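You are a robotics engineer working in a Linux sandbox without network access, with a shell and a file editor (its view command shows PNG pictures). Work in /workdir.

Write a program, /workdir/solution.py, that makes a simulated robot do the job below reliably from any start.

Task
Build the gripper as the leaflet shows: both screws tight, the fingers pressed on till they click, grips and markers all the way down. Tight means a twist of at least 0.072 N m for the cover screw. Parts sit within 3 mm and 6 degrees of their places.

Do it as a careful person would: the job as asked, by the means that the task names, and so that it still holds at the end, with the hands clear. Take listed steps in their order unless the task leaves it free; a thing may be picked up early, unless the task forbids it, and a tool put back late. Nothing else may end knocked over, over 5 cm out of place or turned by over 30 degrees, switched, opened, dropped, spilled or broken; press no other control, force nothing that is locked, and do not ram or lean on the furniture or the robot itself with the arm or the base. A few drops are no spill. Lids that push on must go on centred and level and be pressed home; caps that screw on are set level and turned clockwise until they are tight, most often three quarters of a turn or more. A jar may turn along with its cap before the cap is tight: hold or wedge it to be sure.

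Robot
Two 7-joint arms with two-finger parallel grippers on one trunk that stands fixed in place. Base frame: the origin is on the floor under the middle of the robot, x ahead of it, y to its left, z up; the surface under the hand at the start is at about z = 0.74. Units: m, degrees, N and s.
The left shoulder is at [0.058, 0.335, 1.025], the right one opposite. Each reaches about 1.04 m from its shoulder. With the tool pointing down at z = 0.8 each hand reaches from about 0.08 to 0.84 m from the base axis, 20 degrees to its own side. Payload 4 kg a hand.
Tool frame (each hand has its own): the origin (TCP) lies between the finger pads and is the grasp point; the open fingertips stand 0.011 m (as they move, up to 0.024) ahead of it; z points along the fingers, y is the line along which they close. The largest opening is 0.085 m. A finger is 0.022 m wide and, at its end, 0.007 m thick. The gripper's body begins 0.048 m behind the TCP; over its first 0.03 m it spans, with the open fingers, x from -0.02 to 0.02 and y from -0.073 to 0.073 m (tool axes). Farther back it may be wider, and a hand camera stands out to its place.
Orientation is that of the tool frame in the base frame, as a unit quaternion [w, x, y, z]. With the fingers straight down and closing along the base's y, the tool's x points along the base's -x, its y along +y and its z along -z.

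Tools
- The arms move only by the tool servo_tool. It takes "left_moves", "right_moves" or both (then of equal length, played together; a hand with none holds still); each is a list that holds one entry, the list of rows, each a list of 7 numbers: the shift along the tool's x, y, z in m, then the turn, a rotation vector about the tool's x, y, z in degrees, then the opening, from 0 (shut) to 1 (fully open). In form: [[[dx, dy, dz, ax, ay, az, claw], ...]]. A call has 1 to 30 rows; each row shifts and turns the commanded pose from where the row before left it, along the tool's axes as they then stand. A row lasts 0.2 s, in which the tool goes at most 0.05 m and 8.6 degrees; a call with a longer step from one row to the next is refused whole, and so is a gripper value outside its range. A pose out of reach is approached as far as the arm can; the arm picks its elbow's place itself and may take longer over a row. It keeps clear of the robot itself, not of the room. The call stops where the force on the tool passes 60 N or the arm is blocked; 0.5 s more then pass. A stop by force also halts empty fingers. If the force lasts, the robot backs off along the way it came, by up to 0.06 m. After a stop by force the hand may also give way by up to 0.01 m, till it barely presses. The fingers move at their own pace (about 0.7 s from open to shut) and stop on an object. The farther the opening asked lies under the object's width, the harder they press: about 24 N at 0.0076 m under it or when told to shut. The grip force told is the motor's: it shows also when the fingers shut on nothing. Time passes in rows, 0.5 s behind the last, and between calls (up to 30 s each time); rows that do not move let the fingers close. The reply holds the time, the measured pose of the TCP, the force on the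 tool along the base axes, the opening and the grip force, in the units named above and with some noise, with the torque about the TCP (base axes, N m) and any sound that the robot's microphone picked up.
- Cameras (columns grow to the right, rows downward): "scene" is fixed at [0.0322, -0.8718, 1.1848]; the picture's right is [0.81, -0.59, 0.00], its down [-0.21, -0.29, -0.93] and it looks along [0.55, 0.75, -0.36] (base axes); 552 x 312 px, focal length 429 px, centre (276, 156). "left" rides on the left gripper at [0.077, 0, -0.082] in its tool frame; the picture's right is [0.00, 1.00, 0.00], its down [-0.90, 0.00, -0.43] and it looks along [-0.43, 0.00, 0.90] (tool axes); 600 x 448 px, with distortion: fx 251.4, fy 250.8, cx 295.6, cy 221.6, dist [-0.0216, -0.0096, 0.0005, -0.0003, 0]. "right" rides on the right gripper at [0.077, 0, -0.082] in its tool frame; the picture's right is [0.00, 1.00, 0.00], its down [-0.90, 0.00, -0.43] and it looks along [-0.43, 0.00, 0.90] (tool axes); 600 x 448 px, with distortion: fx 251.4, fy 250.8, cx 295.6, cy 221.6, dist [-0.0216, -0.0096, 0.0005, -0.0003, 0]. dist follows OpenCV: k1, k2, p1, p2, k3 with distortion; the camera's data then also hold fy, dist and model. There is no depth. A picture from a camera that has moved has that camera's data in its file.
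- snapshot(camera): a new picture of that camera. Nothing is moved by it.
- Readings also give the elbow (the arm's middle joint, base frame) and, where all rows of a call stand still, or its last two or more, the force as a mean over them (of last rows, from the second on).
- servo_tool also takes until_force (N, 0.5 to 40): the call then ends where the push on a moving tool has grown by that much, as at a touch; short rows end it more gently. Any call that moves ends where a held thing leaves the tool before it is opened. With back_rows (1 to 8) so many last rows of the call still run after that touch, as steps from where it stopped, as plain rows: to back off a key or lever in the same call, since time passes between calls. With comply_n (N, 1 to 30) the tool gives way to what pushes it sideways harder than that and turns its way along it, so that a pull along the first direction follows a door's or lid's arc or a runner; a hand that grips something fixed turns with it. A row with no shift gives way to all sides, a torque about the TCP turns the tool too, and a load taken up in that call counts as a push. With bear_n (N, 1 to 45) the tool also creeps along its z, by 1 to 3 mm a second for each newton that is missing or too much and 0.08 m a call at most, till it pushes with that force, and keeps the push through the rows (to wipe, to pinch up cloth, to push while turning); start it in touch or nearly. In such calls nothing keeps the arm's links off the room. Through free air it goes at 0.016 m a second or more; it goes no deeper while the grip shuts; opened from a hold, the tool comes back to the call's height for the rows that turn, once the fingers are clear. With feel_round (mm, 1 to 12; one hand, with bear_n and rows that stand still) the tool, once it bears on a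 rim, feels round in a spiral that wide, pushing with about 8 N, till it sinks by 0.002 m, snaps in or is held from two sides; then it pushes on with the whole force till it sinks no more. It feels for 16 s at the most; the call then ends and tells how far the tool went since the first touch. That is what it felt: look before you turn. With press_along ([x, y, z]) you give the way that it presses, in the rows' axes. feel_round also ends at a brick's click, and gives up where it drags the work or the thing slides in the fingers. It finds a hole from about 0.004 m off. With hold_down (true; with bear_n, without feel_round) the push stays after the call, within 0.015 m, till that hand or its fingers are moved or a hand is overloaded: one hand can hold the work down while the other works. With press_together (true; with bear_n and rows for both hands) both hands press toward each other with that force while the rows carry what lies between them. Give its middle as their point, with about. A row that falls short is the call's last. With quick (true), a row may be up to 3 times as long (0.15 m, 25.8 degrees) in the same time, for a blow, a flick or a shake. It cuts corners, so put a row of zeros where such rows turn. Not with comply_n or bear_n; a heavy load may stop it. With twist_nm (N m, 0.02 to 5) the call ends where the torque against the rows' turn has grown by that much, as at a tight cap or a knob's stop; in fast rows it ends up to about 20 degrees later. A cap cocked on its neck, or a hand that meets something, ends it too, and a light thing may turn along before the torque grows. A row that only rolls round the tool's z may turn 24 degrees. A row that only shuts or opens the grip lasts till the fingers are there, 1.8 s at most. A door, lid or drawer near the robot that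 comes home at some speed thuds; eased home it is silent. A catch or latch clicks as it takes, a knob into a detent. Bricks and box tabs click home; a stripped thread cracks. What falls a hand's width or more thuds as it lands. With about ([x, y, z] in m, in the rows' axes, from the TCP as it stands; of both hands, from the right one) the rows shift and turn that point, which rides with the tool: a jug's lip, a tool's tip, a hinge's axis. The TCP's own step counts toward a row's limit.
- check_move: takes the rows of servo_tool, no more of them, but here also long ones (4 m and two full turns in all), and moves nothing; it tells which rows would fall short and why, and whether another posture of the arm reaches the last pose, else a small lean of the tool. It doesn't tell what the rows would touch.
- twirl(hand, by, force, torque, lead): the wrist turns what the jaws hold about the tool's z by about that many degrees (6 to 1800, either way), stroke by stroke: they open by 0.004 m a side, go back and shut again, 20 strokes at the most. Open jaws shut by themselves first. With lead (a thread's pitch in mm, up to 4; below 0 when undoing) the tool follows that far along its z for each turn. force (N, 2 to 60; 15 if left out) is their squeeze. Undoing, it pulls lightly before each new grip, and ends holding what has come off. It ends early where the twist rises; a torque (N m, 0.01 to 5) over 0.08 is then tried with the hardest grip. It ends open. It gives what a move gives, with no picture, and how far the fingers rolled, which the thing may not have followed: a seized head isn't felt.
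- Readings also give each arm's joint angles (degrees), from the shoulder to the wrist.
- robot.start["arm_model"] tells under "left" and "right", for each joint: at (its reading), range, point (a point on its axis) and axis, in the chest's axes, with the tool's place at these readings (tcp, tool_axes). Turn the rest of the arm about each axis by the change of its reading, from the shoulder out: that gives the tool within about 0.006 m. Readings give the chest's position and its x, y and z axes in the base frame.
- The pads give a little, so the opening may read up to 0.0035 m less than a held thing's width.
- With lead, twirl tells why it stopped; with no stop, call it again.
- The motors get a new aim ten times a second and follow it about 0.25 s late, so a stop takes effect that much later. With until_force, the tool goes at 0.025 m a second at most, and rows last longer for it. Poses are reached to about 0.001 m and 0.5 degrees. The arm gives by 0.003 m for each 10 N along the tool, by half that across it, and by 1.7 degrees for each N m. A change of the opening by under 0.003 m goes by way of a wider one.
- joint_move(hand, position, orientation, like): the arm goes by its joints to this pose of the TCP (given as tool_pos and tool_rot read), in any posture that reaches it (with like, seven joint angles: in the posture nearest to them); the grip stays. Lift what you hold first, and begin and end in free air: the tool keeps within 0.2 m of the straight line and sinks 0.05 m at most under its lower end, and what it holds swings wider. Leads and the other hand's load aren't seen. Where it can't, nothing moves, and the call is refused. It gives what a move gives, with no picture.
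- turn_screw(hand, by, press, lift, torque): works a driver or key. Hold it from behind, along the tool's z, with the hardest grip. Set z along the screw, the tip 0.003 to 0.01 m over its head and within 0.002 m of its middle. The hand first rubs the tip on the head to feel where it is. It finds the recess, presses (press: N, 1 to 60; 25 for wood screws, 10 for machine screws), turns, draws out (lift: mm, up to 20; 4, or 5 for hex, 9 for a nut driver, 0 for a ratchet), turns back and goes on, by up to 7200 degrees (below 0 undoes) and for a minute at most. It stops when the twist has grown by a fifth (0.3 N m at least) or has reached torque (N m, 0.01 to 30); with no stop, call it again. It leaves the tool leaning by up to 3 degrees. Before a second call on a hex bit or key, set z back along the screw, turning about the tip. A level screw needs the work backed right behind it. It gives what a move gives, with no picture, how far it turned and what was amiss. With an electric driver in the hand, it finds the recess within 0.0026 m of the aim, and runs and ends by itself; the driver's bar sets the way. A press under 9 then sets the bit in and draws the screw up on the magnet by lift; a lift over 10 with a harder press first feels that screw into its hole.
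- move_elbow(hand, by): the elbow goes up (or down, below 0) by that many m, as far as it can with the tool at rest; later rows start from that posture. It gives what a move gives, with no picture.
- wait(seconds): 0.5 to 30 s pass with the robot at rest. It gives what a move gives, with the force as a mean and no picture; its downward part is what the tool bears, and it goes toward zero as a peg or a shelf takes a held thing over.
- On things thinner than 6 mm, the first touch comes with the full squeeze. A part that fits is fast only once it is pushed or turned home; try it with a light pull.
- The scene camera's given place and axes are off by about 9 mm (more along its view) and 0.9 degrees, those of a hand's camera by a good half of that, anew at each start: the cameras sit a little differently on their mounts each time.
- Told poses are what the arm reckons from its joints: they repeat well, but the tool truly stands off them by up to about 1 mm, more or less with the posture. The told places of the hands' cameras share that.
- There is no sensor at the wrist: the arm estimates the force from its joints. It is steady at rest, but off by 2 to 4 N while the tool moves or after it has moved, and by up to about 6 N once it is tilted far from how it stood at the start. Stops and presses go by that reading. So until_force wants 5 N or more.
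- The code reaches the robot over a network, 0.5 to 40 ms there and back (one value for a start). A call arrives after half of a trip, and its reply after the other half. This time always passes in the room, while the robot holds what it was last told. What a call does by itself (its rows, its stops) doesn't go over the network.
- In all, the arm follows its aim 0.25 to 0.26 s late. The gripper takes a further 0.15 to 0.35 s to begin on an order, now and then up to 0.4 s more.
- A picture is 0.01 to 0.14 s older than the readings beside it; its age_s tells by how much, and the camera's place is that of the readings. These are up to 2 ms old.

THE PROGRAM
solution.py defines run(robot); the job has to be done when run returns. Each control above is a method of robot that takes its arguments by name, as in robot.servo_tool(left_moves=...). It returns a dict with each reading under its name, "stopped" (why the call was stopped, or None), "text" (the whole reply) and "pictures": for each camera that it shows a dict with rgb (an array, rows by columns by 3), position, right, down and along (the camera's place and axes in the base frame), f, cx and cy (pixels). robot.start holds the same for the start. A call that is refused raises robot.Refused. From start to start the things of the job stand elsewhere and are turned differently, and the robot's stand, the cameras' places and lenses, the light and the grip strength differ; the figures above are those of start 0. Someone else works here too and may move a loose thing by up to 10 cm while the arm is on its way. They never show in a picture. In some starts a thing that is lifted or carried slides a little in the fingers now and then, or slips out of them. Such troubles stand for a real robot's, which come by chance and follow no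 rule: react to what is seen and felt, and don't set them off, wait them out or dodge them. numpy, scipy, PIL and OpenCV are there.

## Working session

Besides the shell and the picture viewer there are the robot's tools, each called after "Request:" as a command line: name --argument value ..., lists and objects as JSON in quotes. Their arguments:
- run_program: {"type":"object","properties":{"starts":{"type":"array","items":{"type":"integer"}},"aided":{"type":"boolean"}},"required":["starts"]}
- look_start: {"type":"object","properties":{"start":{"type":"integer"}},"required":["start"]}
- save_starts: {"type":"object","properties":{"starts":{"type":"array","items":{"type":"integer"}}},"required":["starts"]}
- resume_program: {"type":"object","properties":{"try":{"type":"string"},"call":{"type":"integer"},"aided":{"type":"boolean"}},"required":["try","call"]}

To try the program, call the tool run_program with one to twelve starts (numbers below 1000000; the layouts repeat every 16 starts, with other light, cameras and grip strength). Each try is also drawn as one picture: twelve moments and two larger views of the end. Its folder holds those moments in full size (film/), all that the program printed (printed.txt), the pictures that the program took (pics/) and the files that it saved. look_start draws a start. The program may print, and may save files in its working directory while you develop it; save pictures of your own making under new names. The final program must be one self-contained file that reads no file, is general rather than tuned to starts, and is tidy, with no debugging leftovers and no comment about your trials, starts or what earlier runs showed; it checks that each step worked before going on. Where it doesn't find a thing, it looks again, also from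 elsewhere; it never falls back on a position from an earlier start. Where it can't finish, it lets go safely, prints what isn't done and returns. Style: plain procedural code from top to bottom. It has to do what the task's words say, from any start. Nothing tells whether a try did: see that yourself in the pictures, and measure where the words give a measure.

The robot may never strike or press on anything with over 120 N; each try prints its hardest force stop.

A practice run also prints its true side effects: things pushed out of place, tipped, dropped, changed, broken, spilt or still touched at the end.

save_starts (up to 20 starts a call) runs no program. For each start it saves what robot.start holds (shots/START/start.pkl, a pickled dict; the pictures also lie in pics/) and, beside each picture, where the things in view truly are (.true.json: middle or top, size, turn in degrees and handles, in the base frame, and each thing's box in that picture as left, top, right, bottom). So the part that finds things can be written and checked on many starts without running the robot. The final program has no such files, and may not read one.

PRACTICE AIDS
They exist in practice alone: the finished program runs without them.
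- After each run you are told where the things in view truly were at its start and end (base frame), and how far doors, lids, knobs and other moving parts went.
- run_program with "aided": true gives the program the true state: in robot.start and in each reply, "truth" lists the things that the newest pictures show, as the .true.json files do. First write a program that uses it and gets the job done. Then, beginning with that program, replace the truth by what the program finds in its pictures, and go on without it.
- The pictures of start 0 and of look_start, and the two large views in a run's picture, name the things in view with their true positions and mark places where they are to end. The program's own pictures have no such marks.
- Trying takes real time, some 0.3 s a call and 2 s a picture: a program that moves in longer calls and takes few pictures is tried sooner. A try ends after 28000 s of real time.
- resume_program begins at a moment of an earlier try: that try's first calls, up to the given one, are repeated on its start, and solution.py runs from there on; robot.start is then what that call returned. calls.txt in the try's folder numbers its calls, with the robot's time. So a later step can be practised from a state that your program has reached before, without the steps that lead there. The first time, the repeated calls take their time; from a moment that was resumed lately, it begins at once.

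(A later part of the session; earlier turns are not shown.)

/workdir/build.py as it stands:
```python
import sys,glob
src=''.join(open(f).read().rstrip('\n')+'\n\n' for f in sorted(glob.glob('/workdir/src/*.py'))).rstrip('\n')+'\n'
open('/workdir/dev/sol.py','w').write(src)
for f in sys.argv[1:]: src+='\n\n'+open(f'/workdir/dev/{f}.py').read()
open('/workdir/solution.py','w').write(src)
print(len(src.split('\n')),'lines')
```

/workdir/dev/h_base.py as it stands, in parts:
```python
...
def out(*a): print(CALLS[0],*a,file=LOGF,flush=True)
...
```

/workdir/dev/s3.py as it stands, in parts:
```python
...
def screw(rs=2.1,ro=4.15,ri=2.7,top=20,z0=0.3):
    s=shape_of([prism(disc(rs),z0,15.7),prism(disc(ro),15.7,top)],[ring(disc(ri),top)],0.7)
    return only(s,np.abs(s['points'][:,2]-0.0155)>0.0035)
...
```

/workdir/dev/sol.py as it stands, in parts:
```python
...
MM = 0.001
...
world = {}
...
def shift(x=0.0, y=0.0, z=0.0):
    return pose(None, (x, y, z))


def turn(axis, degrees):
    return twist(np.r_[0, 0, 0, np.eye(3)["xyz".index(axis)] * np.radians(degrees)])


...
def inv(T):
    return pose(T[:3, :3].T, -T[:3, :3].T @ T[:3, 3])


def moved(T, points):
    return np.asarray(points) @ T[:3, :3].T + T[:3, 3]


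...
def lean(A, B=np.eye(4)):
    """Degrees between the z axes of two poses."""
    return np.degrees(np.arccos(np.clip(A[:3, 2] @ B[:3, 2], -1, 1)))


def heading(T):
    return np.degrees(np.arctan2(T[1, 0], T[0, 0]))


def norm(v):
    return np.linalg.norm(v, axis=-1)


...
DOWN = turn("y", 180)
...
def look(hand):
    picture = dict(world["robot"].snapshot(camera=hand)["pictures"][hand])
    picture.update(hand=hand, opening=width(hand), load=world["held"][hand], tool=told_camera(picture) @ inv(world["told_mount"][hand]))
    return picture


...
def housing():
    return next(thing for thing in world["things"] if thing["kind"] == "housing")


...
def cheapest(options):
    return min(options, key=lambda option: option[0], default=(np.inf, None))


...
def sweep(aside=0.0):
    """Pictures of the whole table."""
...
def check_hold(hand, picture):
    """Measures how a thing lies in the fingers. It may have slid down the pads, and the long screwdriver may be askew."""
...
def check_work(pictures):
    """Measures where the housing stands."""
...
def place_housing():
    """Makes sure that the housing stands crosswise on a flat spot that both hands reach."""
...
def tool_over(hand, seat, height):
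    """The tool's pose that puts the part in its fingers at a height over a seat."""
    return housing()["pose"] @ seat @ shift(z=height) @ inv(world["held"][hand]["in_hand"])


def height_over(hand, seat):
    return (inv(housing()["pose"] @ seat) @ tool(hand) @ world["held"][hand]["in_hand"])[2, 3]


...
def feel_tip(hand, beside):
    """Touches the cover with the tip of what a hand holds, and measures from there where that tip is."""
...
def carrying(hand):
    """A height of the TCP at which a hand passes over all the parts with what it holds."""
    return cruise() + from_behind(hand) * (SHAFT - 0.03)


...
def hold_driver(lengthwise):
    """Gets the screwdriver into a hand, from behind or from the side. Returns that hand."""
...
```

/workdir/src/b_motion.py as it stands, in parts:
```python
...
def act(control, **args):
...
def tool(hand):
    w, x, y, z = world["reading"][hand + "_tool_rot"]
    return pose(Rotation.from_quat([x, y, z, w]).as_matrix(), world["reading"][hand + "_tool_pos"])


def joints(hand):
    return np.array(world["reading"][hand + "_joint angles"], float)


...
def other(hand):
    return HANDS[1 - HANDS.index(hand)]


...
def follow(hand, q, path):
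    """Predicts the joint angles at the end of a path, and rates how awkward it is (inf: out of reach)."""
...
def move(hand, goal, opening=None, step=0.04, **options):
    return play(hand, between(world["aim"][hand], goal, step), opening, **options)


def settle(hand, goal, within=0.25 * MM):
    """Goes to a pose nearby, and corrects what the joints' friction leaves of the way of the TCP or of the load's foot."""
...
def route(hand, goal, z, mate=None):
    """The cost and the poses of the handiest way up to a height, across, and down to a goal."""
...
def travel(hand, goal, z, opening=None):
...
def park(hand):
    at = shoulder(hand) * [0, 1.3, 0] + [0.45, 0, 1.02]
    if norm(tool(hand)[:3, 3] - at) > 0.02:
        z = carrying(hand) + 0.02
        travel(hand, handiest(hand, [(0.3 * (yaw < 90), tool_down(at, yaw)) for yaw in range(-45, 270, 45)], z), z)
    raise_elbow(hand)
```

```bash
cd /workdir
cat > dev/h_x1.py <<'E'

def plumb(hand, head, height):
    T, tip = tool_over(hand, head, height), world["held"][hand]["in_hand"][:3, 3]
    return shift(*moved(T, tip)) @ turn("z", heading(T @ DOWN)) @ DOWN @ shift(*-tip)
def roll(hand,degrees,lead=0,**options):
    n=int(np.ceil(abs(degrees)/23))
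    r=act('servo_tool',**{hand+'_moves':[[[0]*7]*lead+[[0,0,0,0,0,degrees/n,0]]*n+[[0]*7]*2]},about=world['held'][hand]['in_hand'][:3,3].tolist(),**options)
    world['aim'][hand]=tool(hand); return r
def rep(tag,hand,head):
    H=[t for t in TRUTH['now'] if 'housing' in t['name']]; c=(housing()['pose']@head)[:3,3]
    S=[t for t in TRUTH['now'] if t['name']=='cover screw' and norm((t['centre']-c)[:2])<.02]; r=world['reading']
    tip=moved(inv(housing()['pose'])@tool(hand),world['held'][hand]['in_hand'][:3,3])-head[:3,3]
    out('X',tag,'t %.0f'%r['t'],'q7 %.1f'%joints(hand)[6],'tip',(tip*1e3).round(2),'lean %.1f'%lean(tool(hand),DOWN),'F',r[hand+'_contact_force'],'T',r[hand+'_ft_torque'],'screw',[(t['foot_top_z'][1],t['yaw']) for t in S],'H',[(t['centre'][:2],t['yaw']) for t in H])
def over(hand,head,z):
    tip=world['held'][hand]['in_hand'][:3,3]
    return shift(*moved(housing()['pose']@head,(0,0,z)))@turn('z',heading(world['aim'][hand]@DOWN))@DOWN@shift(*-tip)
def drive(screw):
    hand = hold_driver(True); place_housing(); park(other(hand))
    heads = [screw["seat"] @ shift(z=20 * MM) @ turn("z", yaw) for yaw in range(0, 360, 15)]
    def cost(goal):
        c,path=route(hand, goal, carrying(hand), tool(other(hand)))
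        return c+abs(follow(hand,joints(hand),path)[0][6]+135)/30 if path else np.inf
    head = cheapest((cost(tool_over(hand, head, 0.03)), head) for head in heads)[1]
    travel(hand, plumb(hand, shift(y=0.016) @ head, 0.03), carrying(hand))
    pictures = [look(hand)]; check_hold(hand, pictures[0]); check_work(pictures)
    feel_tip(hand, shift(y=0.016) @ head)
    move(hand, plumb(hand, shift(y=0.016) @ head, 0.005), step=0.005, still=1)
    check_work([look(hand)])
    z=0.0; first=not world.get('second'); world['second']=True
    move(hand,over(hand,head,.004),still=1); done=0
    for k in range(10):
        roll(hand,(-130-joints(hand)[6])*270/253 if k==0 else -270); rep('back',hand,head)
        settle(hand, over(hand, head, z+0.002),0.5*MM); rep('over',hand,head)
        if k<6: roll(hand,270,2,bear_n=8); rep('roll',hand,head)
        else:
            for j in range(9):
                r=roll(hand,30,2*(j==0),bear_n=8 if first else 14); rep('roll30',hand,head)
                done+=done>0 or 'crack' in r['text']
                if done>2: break
        z=min(z,height_over(hand,head)+.0035)
        move(hand,shift(z=.009)@world['aim'][hand],still=1); rep('up',hand,head)
        if k>5: look(hand)
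        if done: break
    move(hand, shift(z=0.03) @ world["aim"][hand], step=0.006); look(hand)
def put_back(): raise KeyboardInterrupt
_run2=run
def run(robot):
    try: _run2(robot)
    except KeyboardInterrupt: print('stopped',NOTE)
E
python build.py h_base h_res h_x1
```

```text
1945 lines
```

Request:
resume_program --try "042_start6" --call 417 --aided true

```text
start 6: the program ran to its end; ended at 2401 s after 644 calls; force stops 0; side effects: none; picture: runs/045_start6/film.png
truly, at the start (base frame, m): gripper housing middle [0.586, -0.069, 0.766], turned -175.0 degrees; servo middle [0.617, 0.064, 0.762], turned -55.0 degrees; pinion middle [0.717, -0.276, 0.745], turned 20.0 degrees; jaw rack middle [0.565, -0.181, 0.757], turned 2.0 degrees; jaw rack middle [0.425, -0.255, 0.756], turned -169.0 degrees; slotted cover middle [0.363, 0.082, 0.742], turned -151.0 degrees; finger grip middle [0.364, -0.015, 0.75], turned -33.0 degrees; finger marker middle [0.526, -0.239, 0.749], turned -144.0 degrees; finger grip middle [0.511, -0.138, 0.752], turned -25.0 degrees; finger marker middle [0.671, -0.181, 0.749], turned 44.0 degrees; cover screw middle [0.602, -0.367, 0.75], turned -3.0 degrees; gripper finger middle [0.427, -0.102, 0.765], turned 157.0 degrees; gripper finger middle [0.722, -0.149, 0.767], turned -14.0 degrees; cross screwdriver middle [0.668, -0.429, 0.755], turned -167.0 degrees
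truly, at the end (base frame, m): gripper housing middle [0.561, 0.09, 0.766], turned 33.0 degrees; servo middle [0.561, 0.09, 0.77], turned 33.0 degrees; jaw rack middle [0.559, 0.082, 0.799], turned 33.0 degrees; jaw rack middle [0.564, 0.099, 0.799], turned -147.0 degrees; slotted cover middle [0.561, 0.09, 0.797], turned 33.0 degrees; finger grip middle [0.364, -0.015, 0.75], turned -33.0 degrees; finger marker middle [0.526, -0.239, 0.749], turned -144.0 degrees; finger grip middle [0.511, -0.138, 0.752], turned -25.0 degrees; finger marker middle [0.671, -0.181, 0.749], turned 44.0 degrees; cover screw middle [0.51, 0.057, 0.795], turned 48.0 degrees; cover screw middle [0.611, 0.123, 0.799], turned 142.0 degrees; gripper finger middle [0.427, -0.102, 0.765], turned 157.0 degrees; gripper finger middle [0.722, -0.149, 0.767], turned -14.0 degrees; cross screwdriver middle [0.356, 0.347, 0.746], turned 2.0 degrees; rover battery middle [0.509, -0.63, 0.753], turned -90.0 degrees; rover deck middle [0.649, -0.605, 0.748], turned -90.0 degrees
Not finished: no housing is to be seen
built 7 calls 1061 t 2401 troubles 7 ['538 the housing is not where it was', '613 no housing is to be seen', '688 no housing is to be seen']
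```

```bash
cd /workdir; grep -h " X \|   >" runs/045_start6/log.txt | cut -c1-200 | sed 's/screw//; s/lean//' | head -190
```

```text
441    > stopped in row 9 (left hand): the force on the tool changed by as much as was asked; the commanded pose now lies on the row's line, as far along as the tool got
446 X back t 654 q7 -120.9 tip [-0.68  0.54  3.27]  0.0 F [0.1, 0.9, -1.8] T [-0.06, -0.18, 0.0]  [(0.809, -2.0)] H [([0.509, -0.004], -89.0)]
449 X over t 656 q7 -120.8 tip [-0.39  0.13  2.17]  0.0 F [0.3, 1.5, -1.7] T [-0.15, -0.08, -0.03]  [(0.809, -2.0)] H [([0.509, -0.004], -89.0)]
450 X roll t 665 q7 117.2 tip [-1.52  1.16 -3.23]  0.4 F [-1.4, -0.6, 6.3] T [0.31, 0.24, -0.1]  [(0.809, 130.0)] H [([0.509, -0.004], -89.0)]
451 X up t 666 q7 117.3 tip [-0.13  0.34  0.57]  0.4 F [0.4, -0.4, -1.6] T [0.17, -0.05, -0.18]  [(0.809, 130.0)] H [([0.509, -0.004], -89.0)]
452 X back t 671 q7 -118.9 tip [-0.67 -0.24  0.87]  0.1 F [0.1, -0.4, -0.5] T [0.17, -0.04, 0.03]  [(0.809, 130.0)] H [([0.509, -0.004], -89.0)]
454 X over t 673 q7 -118.8 tip [ 0.43 -0.16  2.17]  0.1 F [0.4, 0.2, -0.8] T [0.06, -0.04, -0.02]  [(0.809, 130.0)] H [([0.509, -0.004], -89.0)]
455 X roll t 681 q7 119.0 tip [-0.63  1.16 -4.02]  0.6 F [-1.7, 1.1, 6.4] T [0.01, 0.09, -0.04]  [(0.808, -138.0)] H [([0.509, -0.003], -89.0)]
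456 X up t 682 q7 118.8 tip [0.11 0.22 0.46]  0.3 F [0.1, 0.4, -1.8] T [0.1, -0.12, -0.07]  [(0.808, -138.0)] H [([0.509, -0.003], -89.0)]
457 X back t 687 q7 -118.0 tip [-0.03  0.49  0.86]  0.2 F [0.6, 0.3, -0.2] T [0.04, 0.05, 0.02]  [(0.808, -138.0)] H [([0.509, -0.003], -89.0)]
459 X over t 689 q7 -118.1 tip [0.07 0.39 1.36]  0.2 F [0.4, 0.3, -0.8] T [0.08, 0.05, -0.03]  [(0.808, -138.0)] H [([0.509, -0.003], -89.0)]
460 X roll t 698 q7 118.7 tip [-0.59  1.28 -4.32]  0.3 F [-1.1, 0.2, 7.0] T [0.15, 0.09, -0.15]  [(0.808, -49.0)] H [([0.509, -0.003], -89.0)]
461 X up t 699 q7 118.6 tip [0.25 0.81 0.48]  0.3 F [0.4, 0.2, -1.9] T [0.12, -0.05, -0.2]  [(0.808, -49.0)] H [([0.509, -0.003], -89.0)]
462 X back t 704 q7 -117.2 tip [-0.32  0.84  0.46]  0.2 F [-0.2, 0.0, -0.1] T [0.1, -0.24, -0.06]  [(0.808, -49.0)] H [([0.509, -0.003], -89.0)]
463 X over t 705 q7 -117.2 tip [-0.04 -0.17  1.06]  0.2 F [-0.3, 0.2, 0.4] T [0.06, -0.23, -0.04]  [(0.808, -49.0)] H [([0.509, -0.003], -89.0)]
464 X roll t 713 q7 120.1 tip [-0.55  0.98 -4.83]  0.2 F [-1.7, 0.4, 7.7] T [0.21, 0.29, -0.1]  [(0.807, 47.0)] H [([0.509, -0.003], -89.0)]
465 X up t 714 q7 119.6 tip [ 0.67 -0.55 -1.03]  0.3 F [0.0, 0.2, -1.5] T [0.07, -0.1, -0.13]  [(0.807, 47.0)] H [([0.509, -0.003], -89.0)]
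466 X back t 719 q7 -117.2 tip [ 0.56 -0.67 -0.82]  0.3 F [0.3, 0.0, -1.8] T [0.11, -0.03, -0.02]  [(0.807, 47.0)] H [([0.509, -0.003], -89.0)]
467 X over t 720 q7 -117.3 tip [ 0.24 -0.08  1.27]  0.2 F [0.1, -0.4, -2.4] T [0.15, -0.06, -0.06]  [(0.807, 47.0)] H [([0.509, -0.003], -89.0)]
468 X roll t 729 q7 119.9 tip [-0.42  0.78 -5.34]  0.1 F [-1.1, 1.6, 7.4] T [0.08, -0.06, -0.11]  [(0.806, 137.0)] H [([0.509, -0.003], -89.0)]
469 X up t 730 q7 119.7 tip [-0.43  0.68 -1.64]  0.1 F [1.0, 0.4, -1.8] T [0.02, 0.02, -0.1]  [(0.806, 137.0)] H [([0.509, -0.003], -89.0)]
470 X back t 735 q7 -117.4 tip [-0.5   0.26 -1.44]  0.1 F [0.5, -0.5, -0.3] T [0.32, -0.14, -0.04]  [(0.806, 137.0)] H [([0.509, -0.003], -89.0)]
472 X over t 737 q7 -117.4 tip [ 0.19 -0.05  0.36]  0.1 F [0.9, -0.8, -0.5] T [0.35, -0.01, 0.0]  [(0.806, 137.0)] H [([0.509, -0.003], -89.0)]
473 X roll t 745 q7 120.0 tip [-0.43  0.85 -6.13]  0.4 F [-1.2, 0.0, 7.2] T [0.38, 0.12, -0.06]  [(0.806, -133.0)] H [([0.51, -0.003], -89.0)]
474 X up t 746 q7 119.8 tip [ 0.17  0.11 -1.14]  0.2 F [-0.2, 0.4, -1.1] T [0.08, -0.13, -0.08]  [(0.806, -133.0)] H [([0.51, -0.003], -89.0)]
475 X back t 751 q7 -117.1 tip [-0.02 -0.05 -1.44]  0.1 F [0.9, 0.5, -0.3] T [0.05, 0.1, -0.06]  [(0.806, -133.0)] H [([0.51, -0.003], -89.0)]
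476 X over t 752 q7 -117.1 tip [-0.02 -0.15 -0.74]  0.1 F [0.7, 0.4, -0.3] T [0.01, 0.08, -0.1]  [(0.806, -133.0)] H [([0.51, -0.003], -89.0)]
477 X roll30 t 754 q7 -90.0 tip [-0.63 -1.04 -5.52]  0.4 F [-0.7, -0.3, 7.7] T [0.12, 0.03, -0.11]  [(0.806, -163.0)] H [([0.51, -0.003], -89.0)]
478 X roll30 t 756 q7 -63.6 tip [-1.3  -0.5  -5.71]  0.5 F [-0.4, -0.3, 7.1] T [0.11, -0.16, -0.09]  [(0.806, 167.0)] H [([0.51, -0.003], -89.0)]
479 X roll30 t 758 q7 -37.5 tip [-1.3  -0.55 -6.12]  0.3 F [-1.2, -0.7, 7.5] T [0.12, -0.2, -0.11]  [(0.806, 137.0)] H [([0.51, -0.003], -89.0)]
480 X roll30 t 759 q7 -11.3 tip [-1.84 -0.11 -6.21]  0.5 F [0.4, -1.2, 6.2] T [0.15, 0.1, -0.08]  [(0.806, 107.0)] H [([0.51, -0.003], -89.0)]
481 X roll30 t 761 q7 15.0 tip [-2.32  0.32 -6.18]  0.8 F [-1.1, -0.8, 7.5] T [-0.02, 0.14, 0.03]  [(0.806, 77.0)] H [([0.51, -0.003], -89.0)]
482 X roll30 t 763 q7 41.0 tip [-1.44  0.8  -6.12]  0.4 F [-1.0, -1.4, 6.9] T [0.26, 0.09, -0.01]  [(0.805, 47.0)] H [([0.51, -0.003], -89.0)]
483 X roll30 t 764 q7 67.3 tip [-1.27  1.15 -6.32]  0.4 F [-1.8, 0.7, 7.9] T [0.02, 0.19, -0.05]  [(0.805, 17.0)] H [([0.51, -0.003], -89.0)]
484 X roll30 t 766 q7 93.8 tip [-0.8   1.16 -6.43]  0.5 F [-2.1, -0.3, 7.0] T [0.22, 0.06, 0.05]  [(0.805, -13.0)] H [([0.51, -0.003], -89.0)]
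485 X roll30 t 768 q7 119.8 tip [-0.12  0.71 -6.54]  0.2 F [-1.1, 0.3, 7.9] T [0.33, 0.09, -0.09]  [(0.805, -43.0)] H [([0.51, -0.003], -89.0)]
486 X up t 769 q7 119.7 tip [-0.14 -0.24 -2.74]  0.3 F [0.2, -0.9, -1.9] T [0.3, -0.03, -0.11]  [(0.805, -43.0)] H [([0.51, -0.003], -89.0)]
488 X back t 774 q7 -115.2 tip [ 0.14 -0.19 -2.23]  0.2 F [-0.3, 0.4, -1.5] T [0.13, -0.09, -0.08]  [(0.805, -43.0)] H [([0.51, -0.003], -89.0)]
493 X over t 778 q7 -115.9 tip [-0.06 -0.44 -1.03]  0.1 F [-0.4, 0.6, -2.3] T [0.07, 0.0, -0.06]  [(0.805, -43.0)] H [([0.51, -0.003], -89.0)]
494 X roll30 t 780 q7 -88.6 tip [-0.5  -0.91 -6.23]  0.2 F [-0.3, 0.5, 7.4] T [0.34, -0.05, -0.06]  [(0.805, -73.0)] H [([0.51, -0.003], -89.0)]
495 X roll30 t 782 q7 -62.0 tip [-1.53 -1.05 -6.22]  0.5 F [-0.7, -0.6, 6.4] T [0.23, 0.07, -0.09]  [(0.805, -103.0)] H [([0.51, -0.003], -89.0)]
496 X roll30 t 784 q7 -35.6 tip [-1.45 -0.78 -6.32]  0.3 F [-1.2, 0.0, 8.1] T [0.13, -0.08, -0.1]  [(0.805, -134.0)] H [([0.51, -0.003], -89.0)]
497 X roll30 t 786 q7 -9.5 tip [-1.99 -0.12 -6.51]  0.4 F [-1.1, 0.0, 6.3] T [-0.02, 0.01, -0.04]  [(0.805, -164.0)] H [([0.51, -0.003], -89.0)]
498 X roll30 t 787 q7 16.6 tip [-1.99  0.42 -6.81]  0.4 F [-1.9, -0.1, 6.9] T [0.1, -0.03, -0.07]  [(0.805, 166.0)] H [([0.51, -0.003], -89.0)]
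499 X roll30 t 789 q7 42.7 tip [-1.86  0.58 -6.89]  0.7 F [-1.8, -0.3, 7.3] T [0.16, 0.22, -0.04]  [(0.805, 137.0)] H [([0.51, -0.003], -89.0)]
500 X roll30 t 791 q7 68.9 tip [-1.19  1.2  -7.  ]  0.6 F [-0.9, -0.8, 7.6] T [0.29, 0.23, -0.13]  [(0.805, 107.0)] H [([0.51, -0.003], -89.0)]
501 X roll30 t 792 q7 95.2 tip [-0.38  1.12 -6.93]  0.3 F [-0.9, 0.7, 7.5] T [0.11, 0.33, 0.0]  [(0.805, 76.0)] H [([0.51, -0.003], -89.0)]
502 X roll30 t 794 q7 121.1 tip [ 0.03  0.68 -7.33]  0.0 F [-1.0, 1.7, 7.3] T [0.2, 0.09, 0.0]  [(0.805, 47.0)] H [([0.51, -0.003], -89.0)]
503 X up t 795 q7 121.1 tip [-0.39 -0.52 -2.53]  0.0 F [-0.1, 0.0, -1.6] T [0.16, -0.07, -0.03]  [(0.805, 47.0)] H [([0.51, -0.003], -89.0)]
505 X back t 800 q7 -117.4 tip [-0.36 -0.37 -2.63]  0.2 F [-0.1, 0.1, -2.0] T [0.17, -0.04, 0.02]  [(0.805, 47.0)] H [([0.51, -0.003], -89.0)]
509 X over t 804 q7 -117.4 tip [-0.05  0.22 -2.13]  0.2 F [-0.2, 0.2, -1.8] T [0.12, -0.17, 0.03]  [(0.805, 47.0)] H [([0.51, -0.003], -89.0)]
510 X roll30 t 806 q7 -90.5 tip [-0.42 -1.63 -6.83]  0.2 F [1.2, 1.9, 6.9] T [-0.02, -0.08, 0.02]  [(0.805, 17.0)] H [([0.51, -0.003], -89.0)]
511 X roll30 t 808 q7 -63.9 tip [-1.26 -1.48 -6.78]  0.8 F [1.2, -0.4, 7.7] T [0.15, -0.15, -0.01]  [(0.805, -12.0)] H [([0.51, -0.003], -89.0)]
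512 X roll30 t 810 q7 -38.3 tip [-1.91 -1.22 -6.7 ]  0.6 F [-0.8, 0.0, 7.0] T [0.04, -0.09, 0.26]  [(0.805, -41.0)] H [([0.51, -0.003], -89.0)]
513 X roll30 t 811 q7 -12.4 tip [-0.89 -0.35 -7.01]  0.4 F [-1.0, 0.2, 7.0] T [0.1, -0.22, 0.43]  [(0.805, -71.0)] H [([0.506, -0.002], -93.0)]
514 X roll30 t 813 q7 14.0 tip [-1.   -0.18 -7.19]  0.7 F [-1.2, 0.2, 8.2] T [-0.03, 0.11, 0.43]  [(0.805, -101.0)] H [([0.482, 0.005], -117.0)]
515 X roll30 t 814 q7 40.3 tip [-3.65  0.45 -6.98]  1.0 F [1.5, -1.4, 5.4] T [-0.06, 0.19, 0.36]  [(0.805, -131.0)] H [([0.459, 0.023], -147.0)]
516 X roll30 t 816 q7 66.9 tip [-4.07  1.95 -7.36]  1.2 F [-2.1, -1.3, 8.1] T [-0.14, 0.25, 0.21]  [(0.805, -161.0)] H [([0.448, 0.051], -177.0)]
517 X roll30 t 818 q7 92.8 tip [-1.53  2.72 -7.39]  0.8 F [-1.2, -0.2, 7.7] T [0.13, 0.31, 0.43]  [(0.805, 169.0)] H [([0.454, 0.082], 153.0)]
518 X roll30 t 820 q7 119.4 tip [-0.05  1.61 -7.23]  0.6 F [-0.8, -0.2, 5.9] T [0.2, 0.04, 0.32]  [(0.805, 139.0)] H [([0.476, 0.107], 123.0)]
519 X up t 820 q7 119.7 tip [ 0.98  2.82 -3.6 ]  0.9 F [-1.4, 1.0, -5.1] T [0.21, 0.21, 0.07]  [(0.808, 139.0)] H [([0.475, 0.107], 123.0)]
521 X back t 826 q7 -115.8 tip [ 0.59  0.23 -1.85]  0.5 F [-0.3, -0.7, -0.6] T [0.23, -0.12, 0.02]  [(0.805, 140.0)] H [([0.477, 0.107], 125.0)]
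522 X over t 827 q7 -115.9 tip [-0.22  0.21 -1.32]  0.3 F [-0.2, 0.3, -0.8] T [0.06, -0.13, 0.04]  [(0.805, 140.0)] H [([0.477, 0.107], 125.0)]
523 X roll30 t 829 q7 -89.2 tip [-1.11 -1.   -3.91]  0.4 F [-0.1, 0.4, 6.9] T [0.01, -0.03, 0.09]  [(0.805, 140.0)] H [([0.477, 0.107], 125.0)]
524 X roll30 t 830 q7 -62.6 tip [-1.23 -0.76 -3.89]  0.7 F [-0.4, 0.3, 7.4] T [0.13, -0.14, 0.03]  [(0.805, 140.0)] H [([0.477, 0.107], 125.0)]
525 X roll30 t 832 q7 -36.4 tip [-1.04 -0.79 -4.2 ]  0.6 F [0.9, -0.5, 6.2] T [0.23, 0.1, -0.09]  [(0.805, 140.0)] H [([0.477, 0.107], 125.0)]
526 X roll30 t 834 q7 -10.1 tip [-1.4  -0.43 -3.92]  0.5 F [-1.4, 0.1, 7.6] T [0.17, -0.25, -0.15]  [(0.805, 140.0)] H [([0.477, 0.107], 125.0)]
527 X roll30 t 836 q7 16.0 tip [-0.82 -1.45 -6.12]  0.8 F [-0.7, 0.0, 3.0] T [0.18, -0.23, 0.08]  [(0.805, 140.0)] H [([0.477, 0.107], 125.0)]
528 X roll30 t 837 q7 41.3 tip [-0.18 -1.09 -6.94]  0.4 F [0.5, 0.0, 8.0] T [0.11, 0.19, 0.36]  [(0.805, 139.0)] H [([0.478, 0.108], 124.0)]
529 X roll30 t 839 q7 67.3 tip [-0.97 -1.59 -7.25]  0.8 F [-0.4, -0.6, 8.2] T [0.21, -0.16, 0.44]  [(0.805, 109.0)] H [([0.508, 0.116], 94.0)]
530 X roll30 t 841 q7 93.6 tip [ 0.48 -1.6  -7.24]  0.6 F [-0.4, 1.1, 6.7] T [0.14, -0.32, 0.3]  [(0.805, 79.0)] H [([0.538, 0.111], 64.0)]
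531 X roll30 t 842 q7 120.0 tip [ 0.06 -3.11 -7.53]  1.1 F [0.8, 1.7, 7.3] T [0.1, -0.21, 0.37]  [(0.805, 49.0)] H [([0.562, 0.09], 34.0)]
532 X up t 843 q7 121.1 tip [-0.24  0.25 -2.45]  0.4 F [-0.4, -0.5, -1.1] T [0.19, -0.08, 0.01]  [(0.805, 48.0)] H [([0.561, 0.09], 33.0)]
563    > heard: thud
576    > left hand out of reach, approached as far as the arm can: row 1
581    > left hand out of reach, approached as far as the arm can: row 1
595    > right hand out of reach, approached as far as the arm can: row 1
652    > left hand out of reach, approached as far as the arm can: row 1
657    > left hand out of reach, approached as far as the arm can: row 1
727    > left hand out of reach, approached as far as the arm can: row 1
801    > left hand out of reach, approached as far as the arm can: row 1
806    > left hand out of reach, approached as far as the arm can: row 1
820    > right hand out of reach, approached as far as the arm can: row 1
876    > left hand out of reach, approached as far as the arm can: row 1
881    > left hand out of reach, approached as far as the arm can: row 1
950    > left hand out of reach, approached as far as the arm can: row 1
1022    > left hand out of reach, approached as far as the arm can: row 1
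1027    > left hand out of reach, approached as far as the arm can: row 1
1041    > right hand out of reach, approached as far as the arm can: row 1
```

```bash
cd /workdir
cd dev && cat tr.py; python - <<'E'
import pickle,glob
for run in ('042_start6','043_start6'):
    print(run); last=None
    for f in sorted(glob.glob('/workdir/runs/%s/p/*.pkl'%run)):
        n=int(f[-8:-4])
        if n<410: continue
        tr=pickle.load(open(f,'rb'))['truth'] or []
        s=([(t['centre'][:2],t['foot_top_z'][1],t['yaw']) for t in tr if t['name']=='cover screw'],[(t['centre'][:2],t['yaw']) for t in tr if 'housing' in t['name']])
        if s!=last and s[0]: print(n,s)
        last=s
E
```

```text
import pickle,sys,glob,numpy as np
run,name,a,b=sys.argv[1],sys.argv[2],int(sys.argv[3]),int(sys.argv[4]); last=None
for f in sorted(glob.glob('/workdir/runs/%s/p/*.pkl'%run)):
    n=int(f[-8:-4])
    if a<=n<=b:
        tr=pickle.load(open(f,'rb'))['truth'] or []
        H=[t for t in tr if 'housing' in t['name']]
        if not H: continue
        H=H[0]; c,s=np.cos(np.radians(H['yaw'])),np.sin(np.radians(H['yaw'])); row=[]
        for t in tr:
            if name in t['name'] and 'driver' not in t['name']:
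                d=(np.array(t['centre'])-H['centre'])*1e3
                if abs(d[:2]).max()<90: row.append((round(c*d[0]+s*d[1]),round(-s*d[0]+c*d[1]),round((t['foot_top_z'][1]-H['foot_top_z'][0])*1e3),t['yaw'],t['tilt']))
        if row!=last: print(n,H['centre'],H['yaw'],row)
        last=row
042_start6
411 ([([0.508, 0.057], 0.809, -3.0), ([0.504, -0.064], 0.821, 16.0)], [([0.509, -0.003], -89.0)])
420 ([([0.508, 0.056], 0.809, -2.0), ([0.51, -0.064], 0.809, 20.0)], [([0.509, -0.004], -89.0)])
426 ([([0.509, 0.057], 0.809, -2.0), ([0.512, -0.063], 0.809, 20.0)], [([0.51, -0.003], -89.0)])
428 ([([0.51, 0.057], 0.809, -2.0), ([0.512, -0.063], 0.809, 20.0)], [([0.511, -0.003], -89.0)])
492 ([([0.512, 0.056], 0.805, -99.0), ([0.513, -0.064], 0.809, 19.0)], [([0.513, -0.004], -89.0)])
498 ([([0.511, 0.056], 0.804, -98.0), ([0.513, -0.064], 0.809, 19.0)], [([0.512, -0.004], -89.0)])
565 ([([0.512, 0.057], 0.805, -93.0), ([0.514, -0.063], 0.805, -67.0)], [([0.513, -0.003], -89.0)])
720 ([([0.512, 0.057], 0.805, -93.0), ([0.514, -0.063], 0.804, -67.0)], [([0.513, -0.003], -89.0)])
731 ([([0.512, 0.057], 0.805, -93.0), ([0.514, -0.063], 0.805, -67.0)], [([0.513, -0.003], -89.0)])
765 ([([0.512, 0.057], 0.804, -93.0), ([0.514, -0.063], 0.805, -67.0)], [([0.513, -0.003], -89.0)])
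769 ([([0.512, 0.057], 0.805, -93.0), ([0.514, -0.063], 0.805, -67.0)], [([0.513, -0.003], -89.0)])
043_start6
420 ([([0.508, 0.056], 0.809, -2.0)], [([0.509, -0.004], -89.0)])
433 ([([0.508, 0.056], 0.809, -2.0), ([0.51, -0.064], 0.809, 20.0)], [([0.509, -0.004], -89.0)])
435 ([([0.51, -0.064], 0.809, 20.0)], [([0.509, -0.004], -89.0)])
442 ([([0.508, 0.056], 0.809, -2.0), ([0.51, -0.064], 0.809, 20.0)], [([0.509, -0.004], -89.0)])
456 ([([0.508, 0.056], 0.809, -164.0), ([0.51, -0.064], 0.809, 20.0)], [([0.509, -0.004], -89.0)])
475 ([([0.508, 0.056], 0.809, -164.0), ([0.511, -0.064], 0.809, 62.0)], [([0.51, -0.004], -89.0)])
477 ([([0.508, 0.056], 0.809, -164.0), ([0.511, -0.064], 0.807, 89.0)], [([0.51, -0.004], -89.0)])
479 ([([0.508, 0.056], 0.809, -164.0), ([0.511, -0.064], 0.806, -89.0)], [([0.51, -0.004], -89.0)])
481 ([([0.511, -0.064], 0.805, 6.0)], [([0.51, -0.004], -89.0)])
```

```bash
cd /workdir && cat src/e_find.py
```

```text
# ---------------------------------------------------------------- finding things on the table

# hue from and to, saturation from and to, brightness (as a share of the ground's) from and to
COLOURS = dict(dark=(0, 360, 0, 0.35, 0, 0.62), pale=(0, 360, 0, 0.26, 0.36, 9), blue=(205, 232, 0.45, 1, 0, 9),
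               purple=(240, 310, 0.18, 1, 0, 9), orange=(12, 34, 0.5, 1, 0, 9), brass=(34, 70, 0.42, 1, 0, 9),
               wood=(25, 46, 0.28, 0.6, 0.6, 9), red=(-25, 14, 0.3, 1, 0, 9))
UNSEEN = -1

# how many there are, in how many ways round each looks the same, and its colours; the largest come first
KINDS = dict(leaflet=(1, 1, "blue"), housing=(1, 2, "dark"), cover=(1, 2, "blue"), screwdriver=(1, 1, "dark red"),
             block=(1, 2, "wood"), servo=(1, 2, "purple pale"), finger=(2, 1, "orange"), pinion=(1, 14, "brass dark"),
             grip=(2, 2, "dark"), rack=(2, 1, "pale"), marker=(2, 4, "pale dark"), screw=(2, 12, "pale dark"))


def shape(thing):
    return world["shapes"][thing["kind"]]


def housing():
    return next(thing for thing in world["things"] if thing["kind"] == "housing")


def middle(thing):
    corners = shape(thing)["corners"]
    return moved(thing["pose"], (corners.min(0) + corners.max(0)) / 2)


def apart(things, *but):
    return [thing for thing in things if not any(thing is one for one in but)]


def screens(picture, spot, *but):
    """What can hide a spot in a picture: the hand, what it holds, and the things near by."""
    found = [own_hand(picture)]
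    if picture["load"] and apart([picture["load"]], *but):
        found.append((shape(picture["load"])["hull"], picture["tool"] @ picture["load"]["in_hand"]))
    return found + [(shape(thing)["hull"], thing["pose"]) for thing in apart(world["things"], *but)
                    if norm(middle(thing) - spot) < 0.07 + np.abs(shape(thing)["corners"]).max()]


def dot(radius):
    return cv2.getStructuringElement(cv2.MORPH_ELLIPSE, (2 * radius + 1, 2 * radius + 1))


def covered(picture, hull, T):
    """The pixels in which a hull hides what lies beyond it."""
    rows, columns = picture["rgb"].shape[:2]
    uv = np.stack(np.meshgrid(np.arange(1.5, columns, 4), np.arange(1.5, rows, 4)), -1)
    M = inv(T) @ camera(picture)
    mask = hidden(hull, moved(M, rays(picture, uv) * 0.3), M[:3, 3]).reshape(uv.shape[:2]).astype(np.uint8)
    return cv2.dilate(cv2.resize(mask, (columns, rows), interpolation=cv2.INTER_NEAREST), dot(5)) > 0


def colour_map(picture):
    """For each pixel: 0 on wide plain ground, UNSEEN behind the hand, else a bit for each of the COLOURS that fits."""
    if "colours" not in picture:
        image, hand = cv2.GaussianBlur(picture["rgb"].astype(np.float32), (0, 0), 1.0), covered(picture, *own_hand(picture))
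        du, dv = (cv2.Sobel(image, cv2.CV_32F, k, 1 - k) / 8 for k in (1, 0))
        slope = np.sqrt((du ** 2 + dv ** 2).sum(2)) / (image.mean(2) / 255 + 0.25)
        calm = ((slope < max(5.0, 2.8 * np.median(slope[~hand]))) & ~hand).astype(np.uint8)
        count, patch, stats, _ = cv2.connectedComponentsWithStats(cv2.morphologyEx(calm, cv2.MORPH_OPEN, dot(5)), connectivity=4)
        tint = np.array([np.bincount(patch.ravel(), image[..., k].ravel(), count) for k in range(3)]).T / stats[:, 4:] + 1
        area, light = stats[:, 4] * (np.arange(count) > 0), np.percentile(image[~hand].max(1), 65)
        hue, strength, _ = cv2.cvtColor(tint[None].astype(np.float32), cv2.COLOR_RGB2HSV)[0].T
        wide = (area > 5000) & (strength < np.where(hue < 60, 0.3, 0.46)) & (tint.max(1) > 0.58 * light)
        ground = wide | (area > 250) & (np.abs(np.log(tint[:, None] / tint[wide])).max(2) < 0.1).any(1)
        hue, strength, bright = cv2.split(cv2.cvtColor(smooth(picture), cv2.COLOR_RGB2HSV))
        bits = np.full(hue.shape, 1 << len(COLOURS), np.int16)
        for k, (h0, h1, s0, s1, b0, b1) in enumerate(COLOURS.values()):
            bits[((hue - h0) % 360 <= h1 - h0) & (strength >= s0) & (strength <= s1) & (bright >= b0 * light) & (bright <= b1 * light)] |= 1 << k
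        bits[ground[patch]] = 0
        bits[hand] = UNSEEN
        picture["colours"] = bits
    return picture["colours"]


def silhouette(picture, things):
    blot = np.zeros(picture["rgb"].shape[:2], np.uint8)
    for thing in things:
        view = inv(camera(picture)) @ thing["pose"]
        for solid in shape(thing)["solids"]:
            if np.ptp(solid, axis=0).max() > 0.15:
                solid = np.linspace(solid[:, None], solid, 12).reshape(-1, 3)
            seen = moved(view, solid)
            seen = seen[norm(seen[:, :2]) < 1.7 * seen[:, 2]]
            if len(seen) > 2:
                cv2.fillConvexPoly(blot, cv2.convexHull(np.round(pixels(picture, seen)).astype(np.int32)), 1)
    return blot


def unexplained(picture):
    """The colour map without the things that are known."""
    return np.where(cv2.dilate(silhouette(picture, world["things"]), dot(3)) > 0, UNSEEN, colour_map(picture))


def standing_free(thing, maps):
    """The share of plain ground in a band round a thing."""
    band = [0]
    for picture, colours in maps:
        blot, size = silhouette(picture, [thing]), int(picture["f"] * 0.01 / norm(camera(picture)[:3, 3] - middle(thing))) + 3
        band += list(colours[(cv2.dilate(blot, dot(size + 4)) > cv2.dilate(blot, dot(size))) & (colours != UNSEEN)] == 0)
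    return np.mean(band)


def showing(maps, points, bits):
    """For each point, in how many of the (picture, colour map) pairs it shows one of these colours, and how many show it."""
    yes, seen = np.zeros(len(points)), np.zeros(len(points))
    for picture, colours in maps:
        near = np.flatnonzero(norm(points - camera(picture)[:3, 3]) < 0.5)
        uv = project(picture, points[near])
        inside = in_frame(picture, uv, 1)
        found = colours[tuple(np.round(uv[inside]).astype(int).T[::-1])]
        seen[near[inside]] += found != UNSEEN
        yes[near[inside]] += (found != UNSEEN) & (found & bits > 0)
    return yes, seen


def table_grid(low, high, z, step=0.002):
    return np.stack(np.meshgrid(np.arange(low[0], high[0], step), np.arange(low[1], high[1], step), [z], indexing="ij"), -1)[:, :, 0]


def best_views(maps, spot, most=4):
    """The pictures that show a spot best."""
    clear = [picture for picture, _ in maps if showing([(picture, colour_map(picture))], spot[None], 0)[1][0]]
    return sorted(clear, key=lambda picture: norm(camera(picture)[:3, 3] - spot))[:most]


def edge_match(views, model, T, shifts):
    """How well a shape's edges match (picture, screens) views at each of several shifts from a pose."""
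    total, count = np.zeros(len(shifts)), 8
    for picture, hiding in views:
        k = edges_in_view(picture, model, T, hiding)
        points = moved(T, model["points"][k])
        along = project(picture, points + 1e-4 * model["along"][k] @ T[:3, :3].T) - project(picture, points)
        direction = np.round(np.arctan2(along[:, 0], -along[:, 1]) * 8 / np.pi).astype(int) % 8
        maps, uv = edge_maps(picture), np.round(project(picture, points + shifts[:, None])).astype(int)
        total += maps[direction, uv[..., 1].clip(0, maps.shape[1] - 1), uv[..., 0].clip(0, maps.shape[2] - 1)].sum(1)
        count += len(k)
    return total / count


def guesses(kind, rest, maps, low, high):
    """Poses, with their rating, at which a kind of thing resting in one way fits the pictures' colours and edges."""
    model, (_, turns, colours) = world["shapes"][kind], KINDS[kind]
    bits = [1 << list(COLOURS).index(colour) for colour in colours.split()]
    probes, found = moved(rest, model["probes"]), []
    cells = table_grid(low, high, world["table"] + probes[0, 2]).reshape(-1, 3)
    yes, seen = showing(maps, cells, sum(bits))
    cells = cells[(yes > 0.7 * seen) & (seen >= min(2, (len(maps) + 1) // 2))]
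    cells = cells[np.max([showing(maps, cells + step, bits[0])[0] for step in np.r_[np.eye(3), -np.eye(3)] * 0.006], 0) > 0]
    sparse = only(model, slice(None, None, 1 + len(model["points"]) // 220))
    span = 360 / turns if lean(rest) < 1 else 360
    reach = min(0.08, norm((moved(rest, model["corners"]) - probes[0])[:, :2]).max())
    for yaw in np.linspace(0, span, int(np.ceil(np.radians(span) * reach / 0.0035)), endpoint=False):
        spots, misses, spokes = cells, np.zeros(len(cells)), moved(turn("z", yaw), probes - probes[0])
        for spoke in spokes[1:]:
            yes, seen = showing(maps, spots + spoke, sum(bits))
            misses = misses + 1 - (yes + 0.3) / (seen + 0.5) / 0.95
            spots, misses = spots[misses < 2.6], misses[misses < 2.6]
        tiles = np.unique(np.round(spots / 0.06), axis=0, return_inverse=True)[1].ravel()
        for tile in np.unique(tiles):
            group = spots[tiles == tile]
            T = shift(*group.mean(0)) @ turn("z", yaw) @ shift(*-probes[0]) @ rest
            views = [(picture, [own_hand(picture)]) for picture in best_views(maps, group.mean(0))]
            match = edge_match(views, sparse, T, group - group.mean(0)) - 0.04 * misses[tiles == tile]
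            found.append((match.max(), shift(*group[match.argmax()] - group.mean(0)) @ T))
    return found


def rests_of(kind, fallen=True):
    """The poses in which a thing can rest on the table, the usual one first."""
    if kind == "screwdriver" or not fallen:
        return [LYING if kind == "screwdriver" else np.eye(4)]
    model, rests = world["shapes"][kind], [np.eye(4)]
    corners = model["corners"]
    inner = np.stack(np.meshgrid(*np.linspace(corners.min(0), corners.max(0), 25).T), -1).reshape(-1, 3)
    centre, faces = inner[distance(model["hull"], inner) < 0].mean(0), spatial.ConvexHull(corners).equations
    for face in sorted(faces, key=lambda face: abs(face[1]) - face[:3] @ centre - face[3]):
        rest = pose(Rotation.align_vectors([-UP], [face[:3]])[0].as_matrix(), -face[3] * UP)
        foot = centre - face[:3] * (face[:3] @ centre + face[3])
        sides = faces[faces[:, :3] @ face[:3] < 0.9999]
        stable = ((sides[:, :3] @ foot + sides[:, 3]) / norm(np.cross(sides[:, :3], face[:3])).clip(min=1e-6)).max() < -0.04 * norm(foot - centre)
        turns = KINDS[kind][1]
        if stable and all(np.degrees(np.arccos(np.clip((rest @ turn("z", 360 * k / turns))[2, :3] @ one[2, :3], -1, 1))) > 16
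                          for one in rests for k in range(turns)):
            rests.append(rest)
    return rests


def level(thing, T):
    """The pose that a thing would have if it rested level on the table."""
    rest = thing["rest"]
    at = T @ inv(rest)
    return shift(at[0, 3], at[1, 3], world["table"]) @ turn("z", heading(at)) @ rest


def measure(thing, pictures, start=None, reaches=(3, 2, 1.5, 1.2)):
    """Fits the pose of a thing on the table to pictures; returns the pose and the share of its edges found."""
    T = thing["pose"] if start is None else start
    views = [(picture, screens(picture, T[:3, 3], thing)) for picture in pictures]
    return fit(shape(thing), T, views, level(thing, T), belief([20, 20, 1.2], [1.5, 1.5, 20], inv(thing["rest"])), reaches)


def find(kind, pictures, low, high, rests):
    """New things of a kind within a patch of the table, the likeliest first."""
    maps = [(picture, unexplained(picture)) for picture in pictures]
    options = [(match, T, rest) for rest in rests for match, T in guesses(kind, rest, maps, low, high)]
    tried, found = [], []
    for match, T, rest in sorted(options, key=lambda option: -option[0]):
        near = [S for S in tried if norm(T[:3, 3] - S[:3, 3]) < 0.03]
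        if len(tried) < 14 and len(near) < 4 and all(norm(T[:3, 3] - S[:3, 3]) > 0.004 or angle(S, T) > 25 for S in near):
            tried.append(T)
            thing = dict(kind=kind, pose=T, rest=rest)
            views = best_views(maps, moved(T, shape(thing)["probes"][0]))
            thing["pose"], support = measure(thing, views)
            free = 1 if kind == "leaflet" else standing_free(thing, [pair for pair in maps if any(pair[0] is one for one in views)])
            thing["rating"] = (match + support) / 2 * min(1, 0.4 + free)
            found.append(thing)
    distinct = []
    for thing in sorted(found, key=lambda thing: -thing["rating"]):
        if all(distance(shape(one)["hull"], moved(inv(one["pose"]) @ thing["pose"], shape(thing)["probes"])).min() > 0.004 for one in distinct):
            distinct.append(thing)
    return distinct
```

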